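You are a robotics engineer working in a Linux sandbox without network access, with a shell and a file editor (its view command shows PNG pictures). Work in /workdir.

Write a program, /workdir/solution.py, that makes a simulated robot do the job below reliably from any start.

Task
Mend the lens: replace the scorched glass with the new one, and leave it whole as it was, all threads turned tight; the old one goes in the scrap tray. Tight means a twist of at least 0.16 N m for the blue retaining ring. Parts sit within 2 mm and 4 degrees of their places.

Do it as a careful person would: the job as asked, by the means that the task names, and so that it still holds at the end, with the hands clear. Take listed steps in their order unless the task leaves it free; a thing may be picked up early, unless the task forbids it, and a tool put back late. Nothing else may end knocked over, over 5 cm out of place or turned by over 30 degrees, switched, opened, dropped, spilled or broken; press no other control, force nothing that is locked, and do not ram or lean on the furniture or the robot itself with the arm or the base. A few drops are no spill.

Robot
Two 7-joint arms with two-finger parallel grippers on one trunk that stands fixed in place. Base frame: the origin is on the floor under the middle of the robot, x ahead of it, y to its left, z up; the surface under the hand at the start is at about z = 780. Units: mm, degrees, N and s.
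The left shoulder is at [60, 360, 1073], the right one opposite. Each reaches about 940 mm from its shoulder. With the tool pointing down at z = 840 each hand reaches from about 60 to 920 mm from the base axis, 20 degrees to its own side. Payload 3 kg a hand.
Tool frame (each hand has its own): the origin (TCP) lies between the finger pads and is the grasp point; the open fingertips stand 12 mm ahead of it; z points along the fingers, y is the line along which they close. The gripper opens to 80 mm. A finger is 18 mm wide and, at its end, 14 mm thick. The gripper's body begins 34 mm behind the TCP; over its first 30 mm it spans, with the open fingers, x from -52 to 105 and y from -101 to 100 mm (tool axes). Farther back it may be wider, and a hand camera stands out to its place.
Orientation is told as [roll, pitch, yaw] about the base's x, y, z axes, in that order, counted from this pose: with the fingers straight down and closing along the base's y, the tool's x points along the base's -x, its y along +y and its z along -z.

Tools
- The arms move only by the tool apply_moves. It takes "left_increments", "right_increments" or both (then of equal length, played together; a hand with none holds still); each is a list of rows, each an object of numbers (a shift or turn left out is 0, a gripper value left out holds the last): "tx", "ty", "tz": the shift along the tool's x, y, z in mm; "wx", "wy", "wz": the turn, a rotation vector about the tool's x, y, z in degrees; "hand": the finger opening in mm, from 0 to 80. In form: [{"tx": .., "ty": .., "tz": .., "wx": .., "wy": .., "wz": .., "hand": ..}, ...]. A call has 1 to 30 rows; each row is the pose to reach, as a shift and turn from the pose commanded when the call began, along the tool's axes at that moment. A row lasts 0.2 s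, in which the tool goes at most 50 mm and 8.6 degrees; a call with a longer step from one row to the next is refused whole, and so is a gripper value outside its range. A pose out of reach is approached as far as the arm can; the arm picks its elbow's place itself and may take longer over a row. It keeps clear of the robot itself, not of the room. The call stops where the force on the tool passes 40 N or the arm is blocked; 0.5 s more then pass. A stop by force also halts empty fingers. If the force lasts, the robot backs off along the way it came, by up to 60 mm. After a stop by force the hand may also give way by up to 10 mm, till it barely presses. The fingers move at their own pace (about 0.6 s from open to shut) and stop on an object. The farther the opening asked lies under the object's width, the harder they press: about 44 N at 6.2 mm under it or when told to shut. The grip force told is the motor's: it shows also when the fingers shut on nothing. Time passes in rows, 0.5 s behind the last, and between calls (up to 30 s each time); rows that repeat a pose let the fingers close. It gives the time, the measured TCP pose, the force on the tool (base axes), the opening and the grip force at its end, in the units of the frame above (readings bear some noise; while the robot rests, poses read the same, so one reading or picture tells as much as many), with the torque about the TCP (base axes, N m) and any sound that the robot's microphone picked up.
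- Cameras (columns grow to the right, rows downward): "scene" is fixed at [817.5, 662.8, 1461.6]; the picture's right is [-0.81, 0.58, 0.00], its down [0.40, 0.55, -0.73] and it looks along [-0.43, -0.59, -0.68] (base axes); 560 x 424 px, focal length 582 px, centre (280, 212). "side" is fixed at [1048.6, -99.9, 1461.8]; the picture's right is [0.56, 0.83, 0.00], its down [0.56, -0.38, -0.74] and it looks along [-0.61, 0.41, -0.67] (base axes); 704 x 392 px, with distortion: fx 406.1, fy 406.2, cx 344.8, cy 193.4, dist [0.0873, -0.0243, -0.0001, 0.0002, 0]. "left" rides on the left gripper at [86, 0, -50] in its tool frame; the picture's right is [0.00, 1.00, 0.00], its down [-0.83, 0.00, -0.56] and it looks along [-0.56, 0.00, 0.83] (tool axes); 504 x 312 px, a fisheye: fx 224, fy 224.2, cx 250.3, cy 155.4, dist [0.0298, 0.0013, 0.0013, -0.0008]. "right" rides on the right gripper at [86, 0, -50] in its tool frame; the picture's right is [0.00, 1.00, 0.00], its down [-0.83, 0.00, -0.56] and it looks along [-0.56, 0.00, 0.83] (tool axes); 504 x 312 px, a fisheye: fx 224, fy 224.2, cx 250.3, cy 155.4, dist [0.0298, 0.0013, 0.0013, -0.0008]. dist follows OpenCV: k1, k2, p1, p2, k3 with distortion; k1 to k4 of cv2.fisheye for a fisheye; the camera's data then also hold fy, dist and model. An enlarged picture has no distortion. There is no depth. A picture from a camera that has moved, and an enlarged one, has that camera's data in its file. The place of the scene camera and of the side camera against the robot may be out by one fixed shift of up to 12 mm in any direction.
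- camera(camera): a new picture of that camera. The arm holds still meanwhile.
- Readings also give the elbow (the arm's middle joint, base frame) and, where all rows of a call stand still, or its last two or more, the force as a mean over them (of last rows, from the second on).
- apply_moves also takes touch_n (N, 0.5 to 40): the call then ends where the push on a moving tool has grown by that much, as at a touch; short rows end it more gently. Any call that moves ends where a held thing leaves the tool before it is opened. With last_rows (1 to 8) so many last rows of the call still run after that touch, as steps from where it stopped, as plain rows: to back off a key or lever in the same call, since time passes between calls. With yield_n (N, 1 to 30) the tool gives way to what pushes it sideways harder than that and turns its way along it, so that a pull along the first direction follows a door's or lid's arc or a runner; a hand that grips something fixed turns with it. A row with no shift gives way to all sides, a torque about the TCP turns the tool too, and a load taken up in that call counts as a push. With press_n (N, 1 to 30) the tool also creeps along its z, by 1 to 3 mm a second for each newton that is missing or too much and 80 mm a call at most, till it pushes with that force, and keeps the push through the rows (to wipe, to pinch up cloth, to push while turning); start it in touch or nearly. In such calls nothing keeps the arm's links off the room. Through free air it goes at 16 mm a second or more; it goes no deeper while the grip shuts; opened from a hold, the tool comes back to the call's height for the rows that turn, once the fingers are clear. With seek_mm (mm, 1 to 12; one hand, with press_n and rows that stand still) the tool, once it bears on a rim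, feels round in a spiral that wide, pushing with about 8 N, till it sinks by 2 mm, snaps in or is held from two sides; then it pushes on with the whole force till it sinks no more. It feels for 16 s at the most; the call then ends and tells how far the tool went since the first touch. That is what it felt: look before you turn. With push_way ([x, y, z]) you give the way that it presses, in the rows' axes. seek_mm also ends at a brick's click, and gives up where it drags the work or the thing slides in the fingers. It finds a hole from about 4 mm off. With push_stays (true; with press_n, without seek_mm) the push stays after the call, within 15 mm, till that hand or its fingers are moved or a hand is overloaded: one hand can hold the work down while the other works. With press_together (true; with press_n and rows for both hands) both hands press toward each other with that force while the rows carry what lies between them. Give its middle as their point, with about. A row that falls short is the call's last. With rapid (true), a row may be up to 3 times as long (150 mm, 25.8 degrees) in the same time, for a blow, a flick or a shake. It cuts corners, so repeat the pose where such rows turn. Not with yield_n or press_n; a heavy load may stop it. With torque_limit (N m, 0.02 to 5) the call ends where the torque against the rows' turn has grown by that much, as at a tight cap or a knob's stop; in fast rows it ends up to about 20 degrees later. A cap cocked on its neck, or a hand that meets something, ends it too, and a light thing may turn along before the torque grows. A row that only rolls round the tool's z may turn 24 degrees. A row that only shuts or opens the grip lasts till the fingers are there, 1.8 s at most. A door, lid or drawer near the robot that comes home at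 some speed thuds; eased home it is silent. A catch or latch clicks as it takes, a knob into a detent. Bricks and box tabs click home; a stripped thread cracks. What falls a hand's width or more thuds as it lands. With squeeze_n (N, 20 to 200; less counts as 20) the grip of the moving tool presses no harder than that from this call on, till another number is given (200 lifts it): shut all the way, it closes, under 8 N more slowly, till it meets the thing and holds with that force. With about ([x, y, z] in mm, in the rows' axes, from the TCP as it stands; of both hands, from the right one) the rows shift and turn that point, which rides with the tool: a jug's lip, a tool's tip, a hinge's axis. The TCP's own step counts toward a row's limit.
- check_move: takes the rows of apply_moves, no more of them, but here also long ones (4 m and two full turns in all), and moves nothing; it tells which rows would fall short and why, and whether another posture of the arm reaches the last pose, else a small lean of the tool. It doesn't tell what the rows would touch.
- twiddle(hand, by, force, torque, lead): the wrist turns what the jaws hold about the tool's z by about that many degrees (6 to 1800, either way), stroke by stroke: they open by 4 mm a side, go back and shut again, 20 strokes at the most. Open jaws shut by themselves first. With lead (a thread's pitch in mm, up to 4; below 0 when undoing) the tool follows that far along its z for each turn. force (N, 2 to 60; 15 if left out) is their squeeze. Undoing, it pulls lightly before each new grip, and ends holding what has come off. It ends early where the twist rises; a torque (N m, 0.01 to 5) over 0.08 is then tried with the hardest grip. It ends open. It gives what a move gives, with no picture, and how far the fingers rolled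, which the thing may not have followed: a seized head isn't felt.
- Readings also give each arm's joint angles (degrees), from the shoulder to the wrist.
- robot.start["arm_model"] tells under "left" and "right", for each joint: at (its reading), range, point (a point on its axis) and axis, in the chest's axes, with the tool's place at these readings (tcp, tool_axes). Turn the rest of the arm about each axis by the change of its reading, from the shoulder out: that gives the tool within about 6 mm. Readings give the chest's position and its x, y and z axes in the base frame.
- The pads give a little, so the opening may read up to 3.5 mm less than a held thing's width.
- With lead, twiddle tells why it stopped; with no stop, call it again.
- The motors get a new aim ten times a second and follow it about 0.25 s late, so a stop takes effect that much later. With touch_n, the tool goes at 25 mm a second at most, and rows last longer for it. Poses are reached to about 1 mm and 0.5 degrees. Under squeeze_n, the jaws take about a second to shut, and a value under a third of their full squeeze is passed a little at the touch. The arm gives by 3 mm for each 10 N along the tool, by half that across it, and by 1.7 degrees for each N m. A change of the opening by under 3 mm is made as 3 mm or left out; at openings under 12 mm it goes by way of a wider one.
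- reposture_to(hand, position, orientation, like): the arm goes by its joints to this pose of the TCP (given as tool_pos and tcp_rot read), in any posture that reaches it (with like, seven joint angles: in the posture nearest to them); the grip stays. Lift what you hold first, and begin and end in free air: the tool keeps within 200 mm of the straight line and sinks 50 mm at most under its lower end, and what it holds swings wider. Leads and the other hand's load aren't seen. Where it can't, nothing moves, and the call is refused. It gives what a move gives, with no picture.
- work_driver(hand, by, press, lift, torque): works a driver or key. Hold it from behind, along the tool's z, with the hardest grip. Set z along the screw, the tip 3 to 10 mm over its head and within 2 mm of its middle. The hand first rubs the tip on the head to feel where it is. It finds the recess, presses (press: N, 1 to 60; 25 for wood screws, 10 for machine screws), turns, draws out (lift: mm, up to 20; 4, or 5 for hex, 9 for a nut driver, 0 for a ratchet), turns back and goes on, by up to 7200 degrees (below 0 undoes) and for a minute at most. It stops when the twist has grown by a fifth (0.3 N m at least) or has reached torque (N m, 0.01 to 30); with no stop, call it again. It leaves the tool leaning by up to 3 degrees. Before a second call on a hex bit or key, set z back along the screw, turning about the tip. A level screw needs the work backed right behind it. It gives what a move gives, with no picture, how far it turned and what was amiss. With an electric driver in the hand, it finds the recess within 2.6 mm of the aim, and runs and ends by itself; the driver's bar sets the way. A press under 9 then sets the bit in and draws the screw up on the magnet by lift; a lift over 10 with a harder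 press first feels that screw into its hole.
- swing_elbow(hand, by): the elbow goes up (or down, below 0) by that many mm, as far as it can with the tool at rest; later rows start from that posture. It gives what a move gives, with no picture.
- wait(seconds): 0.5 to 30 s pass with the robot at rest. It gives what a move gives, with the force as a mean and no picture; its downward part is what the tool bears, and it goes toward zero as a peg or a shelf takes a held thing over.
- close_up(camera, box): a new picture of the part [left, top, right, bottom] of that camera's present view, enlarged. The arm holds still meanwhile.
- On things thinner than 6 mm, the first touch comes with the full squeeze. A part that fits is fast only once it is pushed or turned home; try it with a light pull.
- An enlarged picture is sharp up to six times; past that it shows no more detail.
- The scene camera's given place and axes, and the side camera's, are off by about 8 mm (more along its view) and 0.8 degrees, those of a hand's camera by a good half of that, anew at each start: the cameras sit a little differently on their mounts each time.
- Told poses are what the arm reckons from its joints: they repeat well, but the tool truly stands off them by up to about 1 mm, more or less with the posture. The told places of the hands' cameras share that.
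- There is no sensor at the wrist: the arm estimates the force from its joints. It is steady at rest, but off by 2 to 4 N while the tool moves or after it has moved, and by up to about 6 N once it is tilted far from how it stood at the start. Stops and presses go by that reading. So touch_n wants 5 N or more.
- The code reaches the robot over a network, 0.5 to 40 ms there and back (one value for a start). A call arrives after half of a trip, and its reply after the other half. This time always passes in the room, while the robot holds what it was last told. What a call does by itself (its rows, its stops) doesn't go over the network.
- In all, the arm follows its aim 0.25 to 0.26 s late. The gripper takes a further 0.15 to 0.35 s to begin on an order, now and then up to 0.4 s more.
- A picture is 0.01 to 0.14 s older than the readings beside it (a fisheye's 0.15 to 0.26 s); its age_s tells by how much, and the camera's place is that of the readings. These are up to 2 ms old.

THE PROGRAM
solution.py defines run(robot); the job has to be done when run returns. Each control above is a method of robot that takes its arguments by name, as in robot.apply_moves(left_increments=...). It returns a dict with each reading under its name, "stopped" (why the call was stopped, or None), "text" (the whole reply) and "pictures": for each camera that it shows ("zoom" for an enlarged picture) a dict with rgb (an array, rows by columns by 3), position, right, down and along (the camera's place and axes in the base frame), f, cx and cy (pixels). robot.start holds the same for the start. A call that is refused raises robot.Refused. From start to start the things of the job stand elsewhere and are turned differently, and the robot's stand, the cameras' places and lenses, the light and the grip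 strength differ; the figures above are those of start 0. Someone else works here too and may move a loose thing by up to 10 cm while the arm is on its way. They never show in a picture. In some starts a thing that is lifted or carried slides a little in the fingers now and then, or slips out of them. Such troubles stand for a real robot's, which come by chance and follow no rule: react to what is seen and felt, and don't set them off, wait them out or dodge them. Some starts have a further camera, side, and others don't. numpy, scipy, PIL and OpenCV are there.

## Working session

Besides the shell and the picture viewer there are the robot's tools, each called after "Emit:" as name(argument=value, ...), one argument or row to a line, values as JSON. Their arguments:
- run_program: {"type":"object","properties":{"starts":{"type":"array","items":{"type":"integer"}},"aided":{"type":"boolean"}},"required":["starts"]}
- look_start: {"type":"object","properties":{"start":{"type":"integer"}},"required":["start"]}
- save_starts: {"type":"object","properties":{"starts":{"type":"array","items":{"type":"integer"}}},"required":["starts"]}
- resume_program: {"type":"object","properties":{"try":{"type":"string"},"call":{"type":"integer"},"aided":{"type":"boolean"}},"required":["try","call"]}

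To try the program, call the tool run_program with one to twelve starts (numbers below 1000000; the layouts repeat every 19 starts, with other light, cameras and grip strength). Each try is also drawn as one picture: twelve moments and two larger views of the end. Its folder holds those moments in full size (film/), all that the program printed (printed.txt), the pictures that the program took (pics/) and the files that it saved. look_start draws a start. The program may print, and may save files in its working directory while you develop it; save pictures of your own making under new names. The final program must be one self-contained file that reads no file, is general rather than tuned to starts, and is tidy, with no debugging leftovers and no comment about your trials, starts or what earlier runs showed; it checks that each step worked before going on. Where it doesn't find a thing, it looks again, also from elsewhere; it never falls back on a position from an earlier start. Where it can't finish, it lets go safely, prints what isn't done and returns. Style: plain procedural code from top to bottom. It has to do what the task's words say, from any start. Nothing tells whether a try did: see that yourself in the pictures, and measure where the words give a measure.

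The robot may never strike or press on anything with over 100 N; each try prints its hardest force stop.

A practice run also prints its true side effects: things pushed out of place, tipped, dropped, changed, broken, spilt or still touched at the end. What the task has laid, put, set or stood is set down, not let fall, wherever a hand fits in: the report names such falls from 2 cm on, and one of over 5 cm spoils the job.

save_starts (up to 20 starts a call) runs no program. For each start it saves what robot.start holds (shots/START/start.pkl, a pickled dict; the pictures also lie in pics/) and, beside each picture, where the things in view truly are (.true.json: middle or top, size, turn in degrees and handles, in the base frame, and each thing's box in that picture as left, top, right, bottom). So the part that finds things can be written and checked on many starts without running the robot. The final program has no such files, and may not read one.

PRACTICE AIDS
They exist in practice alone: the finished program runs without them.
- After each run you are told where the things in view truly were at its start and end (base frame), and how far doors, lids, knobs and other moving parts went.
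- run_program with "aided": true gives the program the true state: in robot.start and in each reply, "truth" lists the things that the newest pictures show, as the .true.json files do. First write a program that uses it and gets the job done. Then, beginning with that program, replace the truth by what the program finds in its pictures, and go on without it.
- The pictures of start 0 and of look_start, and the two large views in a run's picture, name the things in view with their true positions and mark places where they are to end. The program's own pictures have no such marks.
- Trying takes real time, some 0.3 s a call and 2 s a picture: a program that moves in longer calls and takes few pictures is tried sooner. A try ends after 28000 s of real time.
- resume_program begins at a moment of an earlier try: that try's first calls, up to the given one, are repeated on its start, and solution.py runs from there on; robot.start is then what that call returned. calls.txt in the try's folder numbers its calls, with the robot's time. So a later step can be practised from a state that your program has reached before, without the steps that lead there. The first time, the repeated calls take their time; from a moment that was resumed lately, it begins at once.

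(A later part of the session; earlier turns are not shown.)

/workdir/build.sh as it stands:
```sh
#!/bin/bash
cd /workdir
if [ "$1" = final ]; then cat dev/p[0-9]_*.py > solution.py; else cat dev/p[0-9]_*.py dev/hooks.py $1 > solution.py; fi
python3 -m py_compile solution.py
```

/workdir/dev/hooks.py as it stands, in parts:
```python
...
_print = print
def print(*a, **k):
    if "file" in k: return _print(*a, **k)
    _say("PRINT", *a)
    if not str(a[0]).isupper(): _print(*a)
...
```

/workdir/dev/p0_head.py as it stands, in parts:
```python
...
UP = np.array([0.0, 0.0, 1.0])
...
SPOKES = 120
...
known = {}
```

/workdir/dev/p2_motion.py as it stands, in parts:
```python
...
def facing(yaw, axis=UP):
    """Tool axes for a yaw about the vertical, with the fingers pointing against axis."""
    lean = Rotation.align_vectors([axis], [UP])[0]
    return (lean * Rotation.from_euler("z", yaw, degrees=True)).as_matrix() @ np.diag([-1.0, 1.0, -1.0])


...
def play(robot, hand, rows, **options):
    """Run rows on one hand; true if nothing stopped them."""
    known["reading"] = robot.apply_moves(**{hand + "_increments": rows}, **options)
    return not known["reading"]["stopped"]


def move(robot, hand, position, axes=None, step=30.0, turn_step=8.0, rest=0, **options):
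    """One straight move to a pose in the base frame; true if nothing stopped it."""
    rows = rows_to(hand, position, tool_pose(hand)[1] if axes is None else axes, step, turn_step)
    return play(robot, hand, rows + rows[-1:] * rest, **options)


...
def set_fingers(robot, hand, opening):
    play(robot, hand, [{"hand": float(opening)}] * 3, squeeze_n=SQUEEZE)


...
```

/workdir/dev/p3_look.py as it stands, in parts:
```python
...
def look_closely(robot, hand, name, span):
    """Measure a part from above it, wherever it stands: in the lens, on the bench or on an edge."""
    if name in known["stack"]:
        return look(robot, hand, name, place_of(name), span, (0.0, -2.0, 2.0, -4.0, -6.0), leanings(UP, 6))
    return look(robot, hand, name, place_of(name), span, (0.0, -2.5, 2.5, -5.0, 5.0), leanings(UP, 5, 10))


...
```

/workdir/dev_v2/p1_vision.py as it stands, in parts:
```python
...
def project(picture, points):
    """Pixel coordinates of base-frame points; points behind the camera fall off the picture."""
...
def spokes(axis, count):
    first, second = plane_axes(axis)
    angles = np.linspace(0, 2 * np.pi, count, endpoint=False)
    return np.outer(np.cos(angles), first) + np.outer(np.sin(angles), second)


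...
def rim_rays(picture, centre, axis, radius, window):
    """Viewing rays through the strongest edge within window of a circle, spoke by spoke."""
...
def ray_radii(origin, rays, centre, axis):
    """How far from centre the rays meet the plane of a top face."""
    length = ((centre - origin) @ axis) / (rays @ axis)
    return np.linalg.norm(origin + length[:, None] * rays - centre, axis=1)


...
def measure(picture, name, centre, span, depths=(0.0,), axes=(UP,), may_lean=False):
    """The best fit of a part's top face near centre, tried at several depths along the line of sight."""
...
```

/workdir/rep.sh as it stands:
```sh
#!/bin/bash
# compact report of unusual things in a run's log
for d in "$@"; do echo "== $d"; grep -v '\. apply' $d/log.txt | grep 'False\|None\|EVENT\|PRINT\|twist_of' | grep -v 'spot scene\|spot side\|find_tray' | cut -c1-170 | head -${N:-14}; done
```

```bash
cd /workdir; cp solution.py sol_018.py; N=8 ./rep.sh runs/018_start* | grep -v PRINT | cut -c1-130; awk '/> fit_in_lens/,/< fit_in_lens/' runs/018_start35/log.txt | grep -v 'feel_down' | cut -c1-135 | sed -n '1,62p'
```

```text
== runs/018_start19
248      < twist_of left 0.00 0.0s
274      < twist_of left 0.01 0.0s
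280      < twist_of left 0.25 0.0s
286      < twist_of left 0.37 0.0s
== runs/018_start21
212     < measure brass ring None 0.1s
212    < grip right brass ring False 
213   < pick_up right brass ring False 
215     < measure brass ring None 0.5s
312      < twist_of right 0.22 0.0s
318      < twist_of right 0.64 0.0s
== runs/018_start29
270      < twist_of left 0.26 0.0s
276      < twist_of left 0.22 0.0s
282      < twist_of left 0.24 0.0s
288      < twist_of left 0.32 0.0s
== runs/018_start30
195     EVENT [] stopped in row 4 (left hand): the held thing left the tool; the commanded pose is now the measured one
195    < seat left brass ring False 
195   < fit_in_lens left brass ring False 
212     EVENT [] stopped in row 4 (left hand): the held thing left the tool; the commanded pose is now the measured one
212    < seat left brass ring False 
212   < fit_in_lens left brass ring False 
230     EVENT ['heard: thud'] stopped in row 5 (left hand): the held thing left the tool; the commanded pose is now the measured o
230    < seat left brass ring False 
== runs/018_start31
212     < measure blue ring None 0.8s
282      < twist_of left 0.20 0.0s
288      < twist_of left 0.54 0.0s
== runs/018_start32
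253      < twist_of left 0.02 0.0s
259      < twist_of left -0.02 0.0s
265      < twist_of left 0.01 0.0s
283      < twist_of left 0.49 0.0s
== runs/018_start33
269      < twist_of left 0.32 0.0s
== runs/018_start34
162     < measure new glass None 0.1s
162    < grip left new glass False 
163   < pick_up left new glass False 
165     < measure new glass None 0.5s
289      < twist_of left 0.27 0.0s
295      < twist_of left 0.31 0.0s
== runs/018_start35
272      < twist_of right 0.10 0.0s
278      < twist_of right 0.83 0.0s
== runs/018_start36
264      < twist_of left 0.00 0.0s
278      < twist_of left 0.39 0.0s
166   > fit_in_lens right new glass
166    > seat right new glass
167     . apply r  t283 [704.4, 90.2, 884.8] [0.1, 0.0, -40.1] F [-0.5, -0.4, -0.7] Mz 0.02 gap 40.7 38.8  
168     . apply r  t285 [735.2, -52.5, 886.1] [-0.1, -0.3, 24.2] F [-1.0, -0.6, -0.4] Mz -0.07 gap 40.7 38.7  
169     . apply r  t287 [735.3, -51.5, 929.9] [0.2, 0.1, 24.7] F [0.1, 1.4, -1.4] Mz -0.17 gap 40.7 38.9  
170     < measure neck fit([736.15 -51.99 852.23] tilt [0.07 0.04] s0.95) 0.4s
171     < measure new glass fit([735.06 -51.74 926.63] tilt [ 0.29 -0.27] s0.95) 0.5s
171     < in_hand right new glass ([ 0.31 -0.13  3.27], [-0. -0. -1.]) 0.5s
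172     . apply r {'touch_n': 6.0} t290 [736.1, -51.8, 877.4] [0.2, 0.1, 24.7] F [-0.3, -1.0, 0.1] Mz 0.1 gap 40.7 39.3  
173     . apply r {'touch_n': 6.0} t292 [736.1, -51.7, 872.6] [0.2, 0.1, 24.7] F [-0.6, -3.3, 0.6] Mz 0.08 gap 40.7 39.0 stopped in row
174     . apply r {'touch_n': 6.0} t293 [735.8, -51.5, 872.7] [-0.5, -0.1, 24.7] F [-1.1, -1.9, 0.6] Mz 0.03 gap 40.7 38.7 stopped in r
175     . apply r {'press_n': 8, 'seek_mm': 3} t296 [735.6, -52.3, 867.5] [-0.1, 0.2, 25.3] F [-0.9, -1.2, -1.1] Mz -0.03 gap 40.3 38.6
175    < seat right new glass True 
176    . apply r  t297 [735.5, -52.3, 867.5] [-0.1, 0.2, 25.3] F [-0.7, -1.0, -1.5] Mz -0.05 gap 63.4 0.1  
177    . apply r  t299 [735.5, -52.4, 912.4] [-0.1, 0.2, 25.3] F [-0.6, 0.0, -1.3] Mz -0.24 gap 63.4 0.0  
178    . apply r  t300 [736.1, -51.6, 914.3] [0.0, -0.3, 24.5] F [-0.7, -1.0, 0.5] Mz -0.1 gap 63.4 0.1  
179    < measure new glass fit([734.78 -52.31 864.81] tilt [0.07 0.05] s0.96) 0.3s
179   < fit_in_lens right new glass True 
193   > fit_in_lens right brass ring
193    > seat right brass ring
194     . apply r  t318 [757.4, -178.6, 895.0] [-0.1, -0.1, 79.6] F [-0.1, -0.5, -3.1] Mz -0.08 gap 40.3 38.8  
195     . apply r  t321 [735.3, -52.1, 894.2] [0.0, 0.0, 24.8] F [0.1, -3.3, -2.1] Mz -0.15 gap 40.3 39.0  
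196     . apply r  t322 [734.2, -52.4, 940.1] [0.0, 0.0, 24.3] F [-0.1, -2.7, -3.8] Mz -0.22 gap 40.3 39.0  
197     < measure new glass fit([735.48 -52.54 863.7 ] tilt [ 0.16 -0.05] s0.93) 0.2s
198     < measure brass ring fit([734.28 -52.85 937.1 ] tilt [ 0.24 -0.23] s0.88) 0.5s
198     < in_hand right brass ring ([ 0.11 -0.44  3.  ], [-0.   -0.01 -1.  ]) 0.6s
199     . apply r {'touch_n': 6.0} t326 [735.7, -52.3, 886.1] [0.0, 0.0, 24.3] F [-1.5, -0.7, 0.6] Mz 0.17 gap 40.3 39.2  
200     . apply r {'touch_n': 6.0} t328 [735.9, -52.4, 877.2] [-0.2, -0.1, 24.3] F [-0.4, 0.2, 0.7] Mz 0.11 gap 40.3 40.1 stopped in ro
200    < seat right brass ring True 
201    . apply r  t330 [735.9, -52.4, 877.3] [-0.2, -0.1, 24.3] F [-0.3, 0.1, 0.7] Mz 0.11 gap 64.1 0.0  
202    . apply r  t331 [735.0, -52.5, 921.8] [-0.2, -0.1, 24.3] F [-0.5, -0.8, 0.2] Mz 0.0 gap 64.1 0.1  
203    . apply r  t332 [736.1, -52.4, 923.7] [0.0, 0.3, 24.8] F [0.1, -0.7, -0.9] Mz -0.04 gap 64.1 0.0  
204    < measure brass ring fit([735.86 -52.59 874.2 ] tilt [ 0.16 -0.05] s0.94) 0.3s
204   < fit_in_lens right brass ring True 
218   > fit_in_lens right blue ring
218    > seat right blue ring
219     . apply r  t351 [579.9, -24.5, 916.2] [0.2, 0.2, 28.0] F [0.8, -1.1, -1.8] Mz -0.08 gap 57.2 38.9  
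220     . apply r  t354 [735.7, -51.8, 917.3] [-0.3, -0.2, 24.7] F [-1.5, -1.9, 0.1] Mz -0.07 gap 57.2 38.9  
221     . apply r  t356 [735.8, -52.3, 981.3] [-0.1, 0.1, 24.2] F [-1.1, -0.9, -1.6] Mz -0.17 gap 57.2 39.3  
222     < measure brass ring fit([735.94 -52.61 873.79] tilt [-0.2  -0.11] s0.96) 0.2s
223     < measure blue ring fit([735.44 -53.03 985.57] tilt [0.32 0.12] s0.92) 0.7s
223     < in_hand right blue ring ([ 0.63 -0.52 -4.26], [-0. -0. -1.]) 0.7s
224     . apply r {'touch_n': 6.0} t360 [736.3, -52.6, 907.6] [0.4, -0.1, 24.7] F [0.1, -2.3, 0.1] Mz 0.13 gap 57.2 39.2  
225     . apply r {'touch_n': 6.0} t365 [735.8, -52.0, 877.2] [-0.1, 0.1, 24.2] F [-0.7, -2.5, 0.4] Mz 0.07 gap 56.9 38.7 stopped in ro
226     . apply r {'touch_n': 6.0} t367 [735.8, -52.0, 877.2] [-0.1, 0.1, 24.2] F [-0.9, -2.5, 0.6] Mz 0.1 gap 56.9 38.7 stopped in row
226    < seat right blue ring True 
227    . apply r  t368 [736.9, -52.2, 877.3] [-0.1, 0.1, 24.2] F [0.1, -1.9, 0.0] Mz 0.06 gap 79.9 0.1  
228    . apply r  t370 [736.4, -51.8, 922.2] [-0.1, 0.1, 24.2] F [-1.3, -1.9, -2.0] Mz -0.23 gap 79.9 0.2  
228    > tighten right
228     > grip right blue ring
229      . apply r  t371 [736.2, -52.3, 962.9] [-0.1, 0.0, 24.7] F [0.6, 0.1, -1.5] Mz -0.06 gap 79.9 0.0  
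230      < measure blue ring fit([735.07 -52.5  881.27] tilt [-0.13 -0.18] s0.86) 0.5s
231      . apply r  t372 [736.3, -52.3, 963.0] [-0.1, 0.0, 24.7] F [0.6, 0.1, -1.5] Mz -0.04 gap 76.0 0.2  
232      . apply r {'touch_n': 6.0} t375 [734.9, -52.3, 909.1] [-0.1, 0.0, 24.7] F [-0.6, -0.2, 0.5] Mz 0.05 gap 76.0 0.1  
233      < measure blue ring fit([735.51 -52.69 881.07] tilt [0.14 0.02] s0.89) 0.2s
234      . apply r {'touch_n': 6.0} t376 [735.1, -53.2, 897.9] [-0.1, 0.0, 24.2] F [-1.0, -0.7, 0.2] Mz 0.09 gap 76.0 0.0  
235      . apply r {'touch_n': 6.0} t378 [736.0, -52.0, 877.8] [0.4, -0.1, 24.2] F [-0.2, -2.4, 0.7] Mz 0.14 gap 76.0 0.1  
236      . apply r  t380 [736.0, -52.0, 877.8] [0.4, -0.2, 24.2] F [-0.2, -2.4, 0.7] Mz 0.17 gap 56.9 38.4  
237      < measure blue ring fit([735.25 -52.76 881.42] tilt [0.09 0.03] s0.93) 0.8s
237      < in_hand right blue ring ([ 0.98 -0.36 -3.63], [-0.01  0.01 -1.  ]) 0.8s
237     < grip right blue ring True 
237     > screw_on right
```

```bash
cd /workdir && awk '$1>=176 && $1<=250' runs/018_start30/log.txt | grep -v 'feel_down\|choose_hand' | sed 's/ Mz [-0-9.]*//; s/{.touch_n.: 6.0}/T/' | cut -c1-128
```

```text
176     . apply l {'press_n': 8, 'seek_mm': 3} t311 [674.4, 31.3, 866.6] [0.0, -0.3, -27.6] F [0.7, -0.7, 1.2] gap 40.0 29.0 sto
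176    < seat left new glass True 
177    . apply l  t312 [674.4, 31.3, 866.5] [0.0, -0.3, -27.7] F [0.2, -0.7, 0.6] gap 64.1 0.0  
178    . apply l  t314 [674.1, 31.7, 911.7] [0.0, -0.3, -27.6] F [-1.1, 0.1, -1.4] gap 64.1 0.0  
179    . apply l  t315 [674.8, 30.0, 914.0] [-0.1, 0.2, -28.1] F [-1.3, 1.9, -0.5] gap 64.1 0.0  
180    < measure new glass fit([673.41  30.63 863.3 ] tilt [-0.1   0.21] s0.92) 0.3s
180   < fit_in_lens left new glass True 
180  < bring new glass lens True 
180  > bring brass ring lens
180   > pick_up left brass ring
180    > grip left brass ring
181     . apply l  t316 [674.5, 29.8, 934.7] [-0.1, 0.2, -28.1] F [-0.8, 0.1, -0.3] gap 64.1 0.0  
182     . apply l  t318 [613.9, 264.9, 934.4] [0.2, -0.3, -4.9] F [0.4, 0.3, 1.2] gap 64.1 0.1  
183     . apply l  t320 [614.0, 264.4, 880.1] [-0.3, -0.1, -4.9] F [-0.6, 0.2, 1.0] gap 64.1 0.0  
184     < measure brass ring fit([613.65 264.31 793.89] tilt [-0.23  0.08] s0.97) 0.5s
186     . apply l  t321 [614.0, 264.2, 878.8] [0.4, 0.3, -5.0] F [-0.6, 0.7, 0.0] gap 64.1 0.1  
187     . apply l  t323 [614.0, 264.0, 878.7] [0.4, 0.3, -5.0] F [-0.9, 0.5, 0.1] gap 59.9 0.1  
188     . apply l T t326 [613.0, 263.9, 821.3] [-0.1, 0.1, -4.6] F [0.5, -0.8, 1.3] gap 59.9 0.0  
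189     < measure brass ring fit([613.26 264.31 792.72] tilt [-0.21  0.16] s0.97) 0.1s
190     . apply l T t327 [613.5, 264.9, 810.4] [-0.2, -0.4, -4.6] F [-0.3, -0.4, 1.3] gap 59.9 0.0  
191     . apply l T t328 [613.2, 264.3, 796.0] [0.0, 0.2, -5.1] F [0.0, 0.4, 0.8] gap 59.9 0.0  
192     . apply l  t330 [613.2, 264.3, 796.1] [0.0, 0.2, -5.1] F [0.1, 0.1, 0.6] gap 40.3 28.5  
193     < measure brass ring fit([613.4  263.32 794.28] tilt [-0.21  0.16] s0.84) 0.8s
193     < in_hand left brass ring ([-0.29 -0.96  1.82], [ 0.01  0.   -1.  ]) 0.8s
193    < grip left brass ring True 
194    . apply l  t332 [613.1, 264.2, 816.2] [0.0, 0.2, -5.1] F [-0.5, 1.1, -1.7] gap 40.3 28.6  
194   < pick_up left brass ring True 
194   > fit_in_lens left brass ring
194    > seat left brass ring
195     EVENT [] stopped in row 4 (left hand): the held thing left the tool; the commanded pose is now the measured one
195     . apply l  t333 [612.4, 264.1, 866.6] [0.0, 0.0, -5.1] F [0.0, 0.7, -0.3] gap 11.5 0.0 stopped in row 4 (left hand): the
195    < seat left brass ring False 
195   < fit_in_lens left brass ring False 
196   . apply l  t334 [612.3, 264.1, 934.4] [0.0, 0.0, -5.1] F [-0.1, 0.3, 0.1] gap 0.0 22.3  
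197   . apply l  t336 [612.0, 264.2, 935.1] [0.0, 0.0, -5.1] F [0.1, -0.1, 0.1] gap 79.8 0.0  
197   > search brass ring left
199    < measure brass ring fit([616.72 269.14 794.14] tilt [-0.22  0.07] s0.99) 0.4s
199    < spot left brass ring True 0.7s
199   < search brass ring left True 
199   > pick_up left brass ring
199    > grip left brass ring
200     . apply l  t338 [617.5, 268.8, 878.6] [0.0, 0.1, -4.3] F [-1.0, 0.6, 0.0] gap 79.8 0.0  
201     < measure brass ring fit([616.36 269.09 793.96] tilt [-0.22  0.08] s0.98) 0.5s
203     . apply l  t340 [615.9, 269.2, 879.9] [0.0, 0.1, -4.1] F [-0.4, -0.3, -0.3] gap 79.8 0.1  
204     . apply l  t341 [615.9, 269.1, 879.9] [0.0, 0.1, -4.1] F [-0.5, -0.4, -0.5] gap 59.6 0.1  
205     . apply l T t344 [616.8, 269.1, 821.5] [-0.1, -0.1, -4.5] F [0.6, 0.1, 0.8] gap 59.6 0.1  
206     < measure brass ring fit([616.38 268.93 793.68] tilt [-0.23  0.12] s0.98) 0.1s
207     . apply l T t345 [616.7, 269.0, 810.9] [-0.1, -0.1, -4.5] F [-1.1, 0.0, 1.6] gap 59.6 0.0  
208     . apply l T t347 [616.7, 269.2, 797.4] [-0.1, -0.1, -4.0] F [-1.0, 0.1, 0.2] gap 59.6 0.0  
209     . apply l  t348 [616.3, 269.0, 797.2] [0.2, -0.2, -4.0] F [-1.3, -0.4, 1.2] gap 40.3 29.1  
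210     < measure brass ring fit([615.82 268.26 794.46] tilt [-0.19  0.12] s0.86) 0.5s
210     < in_hand left brass ring ([ 0.44 -0.78  2.74], [-0.    0.01 -1.  ]) 0.6s
210    < grip left brass ring True 
211    . apply l  t350 [616.2, 268.9, 817.5] [0.2, -0.2, -4.0] F [0.7, -0.2, -0.2] gap 40.3 29.1  
211   < pick_up left brass ring True 
211   > fit_in_lens left brass ring
211    > seat left brass ring
212     EVENT [] stopped in row 4 (left hand): the held thing left the tool; the commanded pose is now the measured one
212     . apply l  t351 [616.1, 269.0, 856.9] [0.2, -0.3, -4.0] F [-1.3, -0.1, 0.3] gap 0.0 22.3 stopped in row 4 (left hand): t
212    < seat left brass ring False 
212   < fit_in_lens left brass ring False 
213   . apply l  t353 [616.0, 269.2, 934.8] [0.2, -0.2, -4.0] F [-0.2, -0.2, 1.4] gap 0.0 21.9  
214   . apply l  t355 [615.9, 269.2, 934.8] [0.2, -0.2, -4.0] F [-0.3, -0.2, 1.4] gap 79.5 0.0  
214   > search brass ring left
216    < measure brass ring fit([611.37 278.04 793.65] tilt [-0.22  0.07] s0.99) 0.4s
216    < spot left brass ring True 0.7s
216   < search brass ring left True 
216   > pick_up left brass ring
216    > grip left brass ring
217     . apply l  t357 [612.0, 277.9, 879.1] [0.2, 0.0, -13.2] F [-0.6, -0.9, 0.2] gap 79.5 0.1  
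218     < measure brass ring fit([610.95 277.92 794.19] tilt [-0.14  0.16] s0.95) 0.5s
220     . apply l  t358 [611.1, 278.3, 879.4] [-0.3, 0.1, -13.7] F [-0.2, 0.0, -1.0] gap 79.5 0.2  
221     . apply l  t360 [611.1, 278.3, 879.5] [-0.3, 0.1, -13.7] F [-0.2, -0.1, -0.8] gap 59.4 0.1  
222     . apply l T t362 [610.8, 277.5, 821.7] [0.2, 0.0, -13.7] F [0.4, 0.5, 0.7] gap 59.4 0.1  
223     < measure brass ring fit([611.11 278.1  794.15] tilt [-0.25  0.17] s0.97) 0.2s
224     . apply l T t364 [611.2, 277.6, 811.0] [0.2, 0.0, -13.2] F [-0.7, 0.7, 1.0] gap 59.4 0.1  
225     . apply l T t365 [611.5, 279.2, 798.2] [-0.3, 0.1, -13.7] F [-0.7, 0.0, -0.1] gap 59.4 0.1  
226     . apply l  t367 [611.4, 278.8, 798.1] [-0.3, 0.1, -13.6] F [-0.9, -0.6, -0.4] gap 41.2 28.9  
227     < measure brass ring fit([610.77 278.13 794.14] tilt [-0.19  0.23] s0.89) 0.6s
227     < in_hand left brass ring ([ 0.45 -0.77  3.96], [ 0.01 -0.   -1.  ]) 0.6s
227    < grip left brass ring True 
228    . apply l  t369 [610.5, 279.0, 817.7] [-0.3, 0.1, -13.6] F [0.0, -0.4, -1.5] gap 41.2 28.9  
228   < pick_up left brass ring True 
228   > fit_in_lens left brass ring
228    > seat left brass ring
229     . apply l  t370 [610.1, 279.1, 894.5] [-0.3, 0.1, -13.6] F [-0.6, -0.6, -1.9] gap 41.2 29.2  
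230     EVENT ['heard: thud'] stopped in row 5 (left hand): the held thing left the tool; the commanded pose is now the measured
230     . apply l  t372 [627.0, 214.9, 894.1] [-0.2, -0.2, -17.2] F [-0.6, 0.9, 0.1] gap 31.1 0.0 stopped in row 5 (left hand): 
230    < seat left brass ring False 
230   < fit_in_lens left brass ring False 
231   . apply l  t373 [627.1, 214.9, 934.8] [-0.3, -0.3, -17.1] F [-0.9, -0.4, -0.3] gap 0.0 22.9  
232   . apply l  t375 [627.1, 215.0, 935.4] [-0.3, -0.3, -17.1] F [-0.5, 0.1, 0.2] gap 79.8 0.0  
232   > search brass ring left
234    < measure brass ring fit([621.65 253.23 793.75] tilt [-0.17  0.17] s0.99) 0.4s
234    < spot left brass ring True 0.7s
234   < search brass ring left True 
234   > pick_up left brass ring
234    > grip left brass ring
235     . apply l  t376 [621.6, 253.3, 934.7] [0.2, 0.1, -5.8] F [-1.0, -0.2, -0.4] gap 79.8 0.0  
236     . apply l  t378 [622.3, 253.1, 879.0] [-0.2, 0.2, -5.9] F [0.3, 0.7, 0.7] gap 79.8 0.0  
237     < measure brass ring fit([621.8  252.56 793.95] tilt [-0.07  0.54] s0.98) 0.5s
239     . apply l  t379 [621.2, 252.1, 879.0] [0.1, -0.4, -5.9] F [-0.1, 0.0, 0.9] gap 79.8 0.1  
240     . apply l  t381 [621.3, 252.2, 879.0] [0.1, -0.4, -5.9] F [-0.3, -0.2, 0.9] gap 59.9 0.1  
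241     . apply l T t384 [621.4, 253.2, 822.0] [0.3, 0.1, -5.9] F [-0.8, 0.0, 1.1] gap 59.9 0.1  
242     < measure brass ring fit([620.87 253.71 794.33] tilt [-0.29  0.14] s0.98) 0.1s
243     . apply l T t385 [621.0, 253.5, 811.1] [-0.2, 0.3, -5.4] F [0.1, 0.9, 0.0] gap 59.9 0.1  
244     . apply l T t386 [621.0, 253.2, 798.2] [-0.3, -0.2, -5.9] F [-0.4, 0.1, 1.5] gap 59.9 0.0  
245     . apply l  t388 [621.0, 253.3, 798.2] [-0.3, -0.2, -5.9] F [-0.6, -0.3, 1.5] gap 41.2 29.2  
246     < measure brass ring fit([620.48 252.89 794.25] tilt [-0.21  0.15] s0.90) 0.5s
246     < in_hand left brass ring ([ 0.49 -0.45  3.95], [ 0. -0. -1.]) 0.6s
246    < grip left brass ring True 
247    . apply l  t390 [620.8, 253.7, 817.4] [-0.3, -0.2, -5.9] F [-1.6, -0.4, -1.2] gap 41.2 29.3  
247   < pick_up left brass ring True 
247   > fit_in_lens left brass ring
247    > seat left brass ring
248     . apply l  t392 [620.3, 253.7, 895.2] [-0.3, -0.2, -5.9] F [-1.3, -0.2, -1.3] gap 41.2 28.8  
249     . apply l  t396 [673.4, 30.1, 893.6] [0.0, -0.2, -28.1] F [-0.8, 0.4, -1.1] gap 41.2 28.4  
250     . apply l  t397 [673.6, 30.3, 939.6] [0.0, 0.4, -28.5] F [-0.5, -0.2, -1.2] gap 41.2 28.6  
```

```bash
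cd /workdir && cat > dev/t6.py <<'E'
import sys, pickle, re, glob, numpy as np
exec(''.join(open(f'/workdir/dev/{f}').read() for f in ('p0_head.py','p1_vision.py')))
np.set_printoptions(precision=2,suppress=True,linewidth=200)
def inner(picture, top):
    best=None
    for dx in np.arange(-2,2.1,1.0):
      for dy in np.arange(-2,2.1,1.0):
        c=top+[dx,dy,-4.0]
        for window in (0.8,0.4,0.3):
            rays=rim_rays(picture,c,UP,13.5,window)
            if len(rays)<20: break
            r=least_squares(lambda v: ray_radii(picture['position'],rays,np.r_[v,c[2]],UP)-13.5,c[:2],loss='cauchy',f_scale=window/4)
            c=np.r_[r.x,c[2]]
        else:
            sc=np.exp(-0.5*(r.fun/0.13)**2).sum()/SPOKES
            if best is None or sc>best[0]: best=(sc,c-top)
    return best
tiles=[]
for d in sys.argv[1:]:
    f=sorted(glob.glob(d+'/m_*.pkl'))[-1]
    a,k=pickle.load(open(f,'rb'))
    fit=measure(*a,**k)
    sc,off=inner(a[0],fit['centre'])
    print(d,a[1],round(sc,2),off[:2],np.hypot(*off[:2]).round(2))
    im=a[0]['rgb'][...,::-1].copy()
    for p in project(a[0],fit['centre']+off+13.5*spokes(UP,24)): cv2.circle(im,tuple(int(round(x)) for x in p),1,(0,0,255),-1)
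    u,v=project(a[0],fit['centre']).astype(int); r=int(np.ptp(project(a[0],fit['centre']+30*spokes(UP,24))[:,0])/2)
    tiles.append(cv2.resize(im[max(v-r,0):v+r,max(u-r,0):u+r],(300,300)))
cv2.imwrite('/tmp/m.png',np.vstack([np.hstack(tiles[:4]),np.hstack(tiles[4:8])]))
E
python3 dev/t6.py runs/018_start35 runs/018_start{19,21,29,30,31,32,33,34,36} runs/012_start*
```

```text
runs/018_start35 blue ring 0.5 [-1.29  0.47] 1.38
runs/018_start19 blue ring 0.63 [0.47 0.25] 0.53
runs/018_start21 blue ring 0.54 [-0.4   0.55] 0.67
runs/018_start29 blue ring 0.56 [-0.17 -0.84] 0.86
runs/018_start30 blue ring 0.82 [-0.09  0.55] 0.56
runs/018_start31 blue ring 0.61 [ 0.32 -0.93] 0.99
runs/018_start32 blue ring 0.62 [-0.78  0.38] 0.87
runs/018_start33 blue ring 0.64 [-0.08 -0.02] 0.08
runs/018_start34 blue ring 0.62 [0.05 0.38] 0.39
runs/018_start36 blue ring 0.6 [-0.41 -0.17] 0.44
runs/012_start1 blue ring 0.51 [ 0.98 -0.71] 1.21
runs/012_start3 blue ring 0.56 [ 0.5  -0.07] 0.5
runs/012_start4 blue ring 0.4 [ 0.74 -0.64] 0.98
runs/012_start5 blue ring 0.6 [-0.59  1.44] 1.55
runs/012_start6 blue ring 0.82 [-0.39  0.39] 0.56
runs/012_start7 blue ring 0.47 [ 0.75 -0.64] 0.98
runs/012_start8 blue ring 0.55 [ 0.35 -0.54] 0.64
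runs/012_start9 blue ring 0.48 [ 0.85 -0.5 ] 0.99
```

View /tmp/m.png

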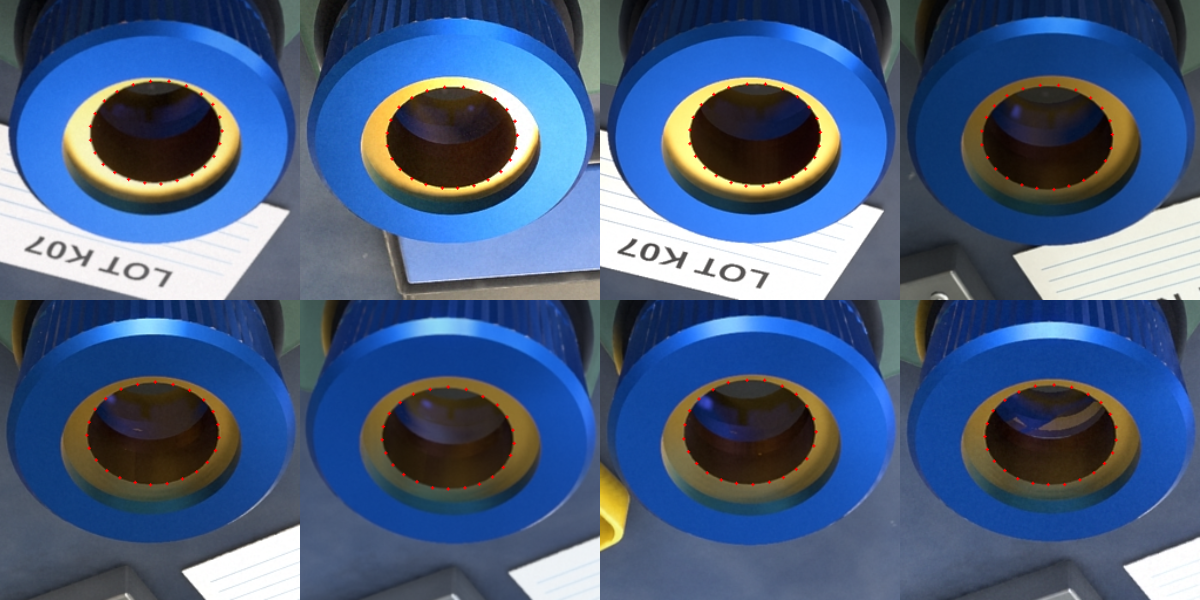

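```bash
cd /workdir && python3 - <<'E'
import pickle
k=pickle.load(open('runs/018_start35/known_end.pkl','rb'))
open('dev/e8.py','w').write('''
def run(robot):
    h = "right"
    robot.start = dict(robot.start, pictures={h: robot.camera(camera=h)["pictures"][h]})
    known.update(reading=robot.start, mount={h: np.array(%r)}, place={"lens": np.array([735.8, -52.5, 874.])}, held=None, stack=["neck", "new glass", "brass ring"])
    c = np.array([735.8, -52.5, 874.])
    axes = facing(24.5)
    def see(tag):
        move(robot, h, c + 50 * UP, axes, 10, rest=1)
        fit = look_closely(robot, h, "brass ring", 8)
        _print(tag, fit["centre"] - c, fit["axis"][:2] * 57.3)
    see("first")
    for tag, way in (("x+", (1, 0)), ("x-", (-1, 0)), ("y+", (0, 1)), ("y-", (0, -1)), ("x+", (1, 0)), ("x-", (-1, 0))):
        move(robot, h, c + 4 * UP, axes, 8, rest=1)
        set_fingers(robot, h, 0)
        play(robot, h, [{"tx": way[0] * k * .5, "ty": way[1] * k * .5} for k in range(1, 16)], touch_n=6)
        _print("   ", known["reading"][h + "_tool_pos"], known["reading"][h + "_contact_force"], bool(known["reading"]["stopped"]))
        set_fingers(robot, h, 64)
        see(tag)
''' % k['mount']['right'].tolist())
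E
./build.sh dev/e8.py
```

```text
(no output)
```

Emit:
resume_program(
  try="018_start35",
  call=204,
)

```text
start 35: the program ran to its end; ended at 389 s after 39 calls; force stops 0; side effects: none; picture: runs/019_start35/film.png
truly, at the start (base frame, mm): lens barrel middle [734.0, -52.0, 817.0], turned -100.0 degrees; new glass middle [704.0, 91.0, 788.0], turned 42.0 degrees; brass pressure ring middle [734.0, -52.0, 866.0], turned -100.0 degrees; blue retaining ring middle [734.0, -52.0, 861.0], turned -100.0 degrees; scorched glass middle [734.0, -52.0, 856.0], turned -100.0 degrees; lens scrap top [610.0, -170.0, 784.0], turned -90.0 degrees; white optics pad middle [615.0, 115.0, 782.0], turned -90.0 degrees; blue reset button middle [838.0, 319.0, 826.0], slid to -0.0 (shut 0.0, open 2.0); grade dial middle [835.0, 378.0, 834.0], turned to -45.0 degrees (shut -45.0, open 45.0); scrap tray middle [610.0, -170.0, 792.0], turned -90.0 degrees; ink pad middle [900.0, 160.0, 788.0], turned -90.0 degrees; rubber stamp middle [930.0, 259.0, 819.0], turned -90.0 degrees; extractor switch middle [835.0, 443.0, 834.0], turned to 40.0 degrees (shut -40.0, open 40.0); white lot card middle [855.0, -10.0, 781.0], turned -87.0 degrees; small cleaning brush middle [940.0, 350.0, 797.0], turned -90.0 degrees; keyboard drawer middle [658.0, 280.0, 650.0], slid to 0.0 (shut 0.0, open 240.0)
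truly, at the end (base frame, mm): lens barrel middle [734.0, -53.0, 817.0], turned -100.0 degrees; new glass middle [735.0, -52.0, 856.0], turned 110.0 degrees; brass pressure ring middle [736.0, -52.0, 866.0], turned -110.0 degrees; blue retaining ring middle [578.0, -24.0, 797.0], turned -134.0 degrees; scorched glass middle [610.0, -171.0, 792.0], turned -120.0 degrees; lens scrap top [610.0, -170.0, 784.0], turned -90.0 degrees; white lot card middle [855.0, -10.0, 781.0], turned -87.0 degrees; scrap tray middle [610.0, -170.0, 792.0], turned -90.0 degrees; white optics pad middle [615.0, 115.0, 782.0], turned -90.0 degrees; gauge needle middle [996.0, -160.0, 903.0], turned to -0.0 degrees (shut 0.0, open 342.0); gauge plunger middle [975.0, -160.0, 802.0], slid to -0.0 (shut 0.0, open 10.0); ink pad middle [900.0, 160.0, 788.0], turned -90.0 degrees; dark piston middle [1053.0, -32.0, 822.0], turned 60.0 degrees; dark piston middle [1053.0, 70.0, 822.0], turned -15.0 degrees; rubber stamp middle [930.0, 259.0, 819.0], turned -90.0 degrees; blue reset button middle [838.0, 319.0, 826.0], slid to -0.0 (shut 0.0, open 2.0)
truly, parts that move: blue reset button slides from 0 (shut) to 2 (open) mm: -0 at the start, -0 to -0 on the way, -0 at the end; grade dial turns from -45 (shut) to 45 (open) degrees: -45 at the start, -45 to -45 on the way, -45 at the end; extractor switch turns from -40 (shut) to 40 (open) degrees: 40 at the start, 40 to 40 on the way, 40 at the end; keyboard drawer slides from 0 (shut) to 240 (open) mm: 0 at the start, 0 to 0 on the way, 0 at the end; gauge needle turns from 0 (shut) to 342 (open) degrees: -0 at the start, -0 to -0 on the way, -0 at the end; gauge plunger slides from 0 (shut) to 10 (open) mm: -0 at the start, -0 to -0 on the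 way, -0 at the end
first [-0.04 -0.13  0.15] [ 0.18 -0.  ]
    [733.5, -53.1, 878.1] [1.0, -0.7, 0.6] True
x+ [-1.64 -0.66  0.24] [0.16 0.01]
    [739.0, -51.0, 877.7] [-1.7, -2.1, -0.5] True
x- [1.02 0.37 0.36] [ 0.12 -0.02]
    [734.7, -50.8, 878.3] [1.0, -3.2, 0.4] True
y+ [-0.56  1.36  0.93] [ 0.15 -0.01]
    [735.9, -54.1, 878.0] [-2.1, -0.9, 1.4] True
y- [ 0.21 -1.31  0.03] [0.16 0.01]
    [734.7, -53.3, 877.0] [0.7, -1.2, 0.3] True
x+ [-1.36 -1.27  0.74] [ 0.14 -0.03]
    [738.9, -51.1, 877.9] [-2.2, -1.9, -2.0] True
x- [1.   0.7  0.41] [ 0.12 -0.02]
```

```bash
cd /workdir && grep -n -B7 -m1 'left the tool' runs/008_start6/log.txt | cut -c1-150; for d in runs/018_start* runs/012_start*; do echo -n "$d: "; grep '< in_hand' $d/log.txt | python3 -c "
import sys,re,numpy as np
out=[]
for l in sys.stdin:
    v=[float(x) for x in re.findall(r'-?\d+\.\d*',l)]
    if len(v)<6: out.append('None'); continue
    out.append((l.split()[4],np.array(v[:3]),np.array(v[3:6])))
s=''
for a,b in zip(out,out[1:]):
    if a!='None' and b!='None' and a[0]==b[0] and (np.linalg.norm(a[1]-b[1])>1.5 or np.linalg.norm(a[2]-b[2])>0.03): s+=' %s %s %.0fdeg;'%(a[0],(b[1]-a[1]).round(1),57.3*np.linalg.norm(a[2]-b[2]))
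print(s, out.count('None'))"; done; ./build.sh
```

```text
70- 53    < unscrew right True 
71- 54    . apply r  t155 [736.3, -37.8, 906.4] [-0.1, -0.1, -123.8] F [0.4, -0.7, -2.3] Mz -0.06 gap 58.0 43.0  
72- 54   < pick_up right blue ring True 
73- 54   > set_aside right blue ring
74- 54    < free_spot blue ring [ 482. -436.  780.] 0.0s
75- 54    < grip_yaw right 4.79 0.0s
76- 55    . apply r  t156 [736.9, -37.8, 934.1] [-0.1, -0.1, -123.8] F [-0.3, -0.8, -1.8] Mz -0.17 gap 58.0 42.7  
77: 56    . apply r  t159 [649.6, -175.6, 934.5] [-0.1, -0.3, 156.6] F [-1.1, -0.6, -0.4] Mz -0.03 gap 47.9 0.0 stopped in row 11 (right hand): the he
runs/018_start19:  blue [ 0.4 -0.4  1.9] 1deg; 0
runs/018_start21:  0
runs/018_start29:  blue [ 0.5 -0.2  1.4] 1deg; 0
runs/018_start30:  blue [ 0.6 -0.1  1.8] 1deg; brass [0.2 0.2 4.7] 0deg; scorched [ 0.4 -0.3  3.3] 1deg; 0
runs/018_start31:  blue [ 1.3 -0.2  5.9] 2deg; 0
runs/018_start32:  blue [-0.1 -0.1  2. ] 1deg; 0
runs/018_start33:  blue [-0.8  0.2  1.8] 0deg; 0
runs/018_start34:  blue [-1.7 -0.8  0.9] 1deg; scorched [ 0.6 -1.3 -0.5] 1deg; 0
runs/018_start35:  blue [0.3 0.1 2.2] 1deg; 0
runs/018_start36:  blue [-0.4  0.   1.7] 1deg; 0
runs/012_start1:  blue [-0.7 -0.2  1.7] 0deg; 0
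runs/012_start3:  blue [-0.3 -0.1  1.8] 1deg; 0
runs/012_start4:  blue [ 0.1 -0.1  2.2] 0deg; 0
runs/012_start5:  blue [2.  0.6 1.7] 0deg; blue [-1.9  0.  -0.2] 0deg; 0
runs/012_start6:  blue [ 0.3 -0.   1.8] 0deg; 0
runs/012_start7:  blue [ 1.3 -0.4  6.2] 9deg; 0
runs/012_start8:  blue [3.9 0.  4. ] 7deg; 0
runs/012_start9:  blue [-1.4 -0.2  1.8] 0deg; 0
```

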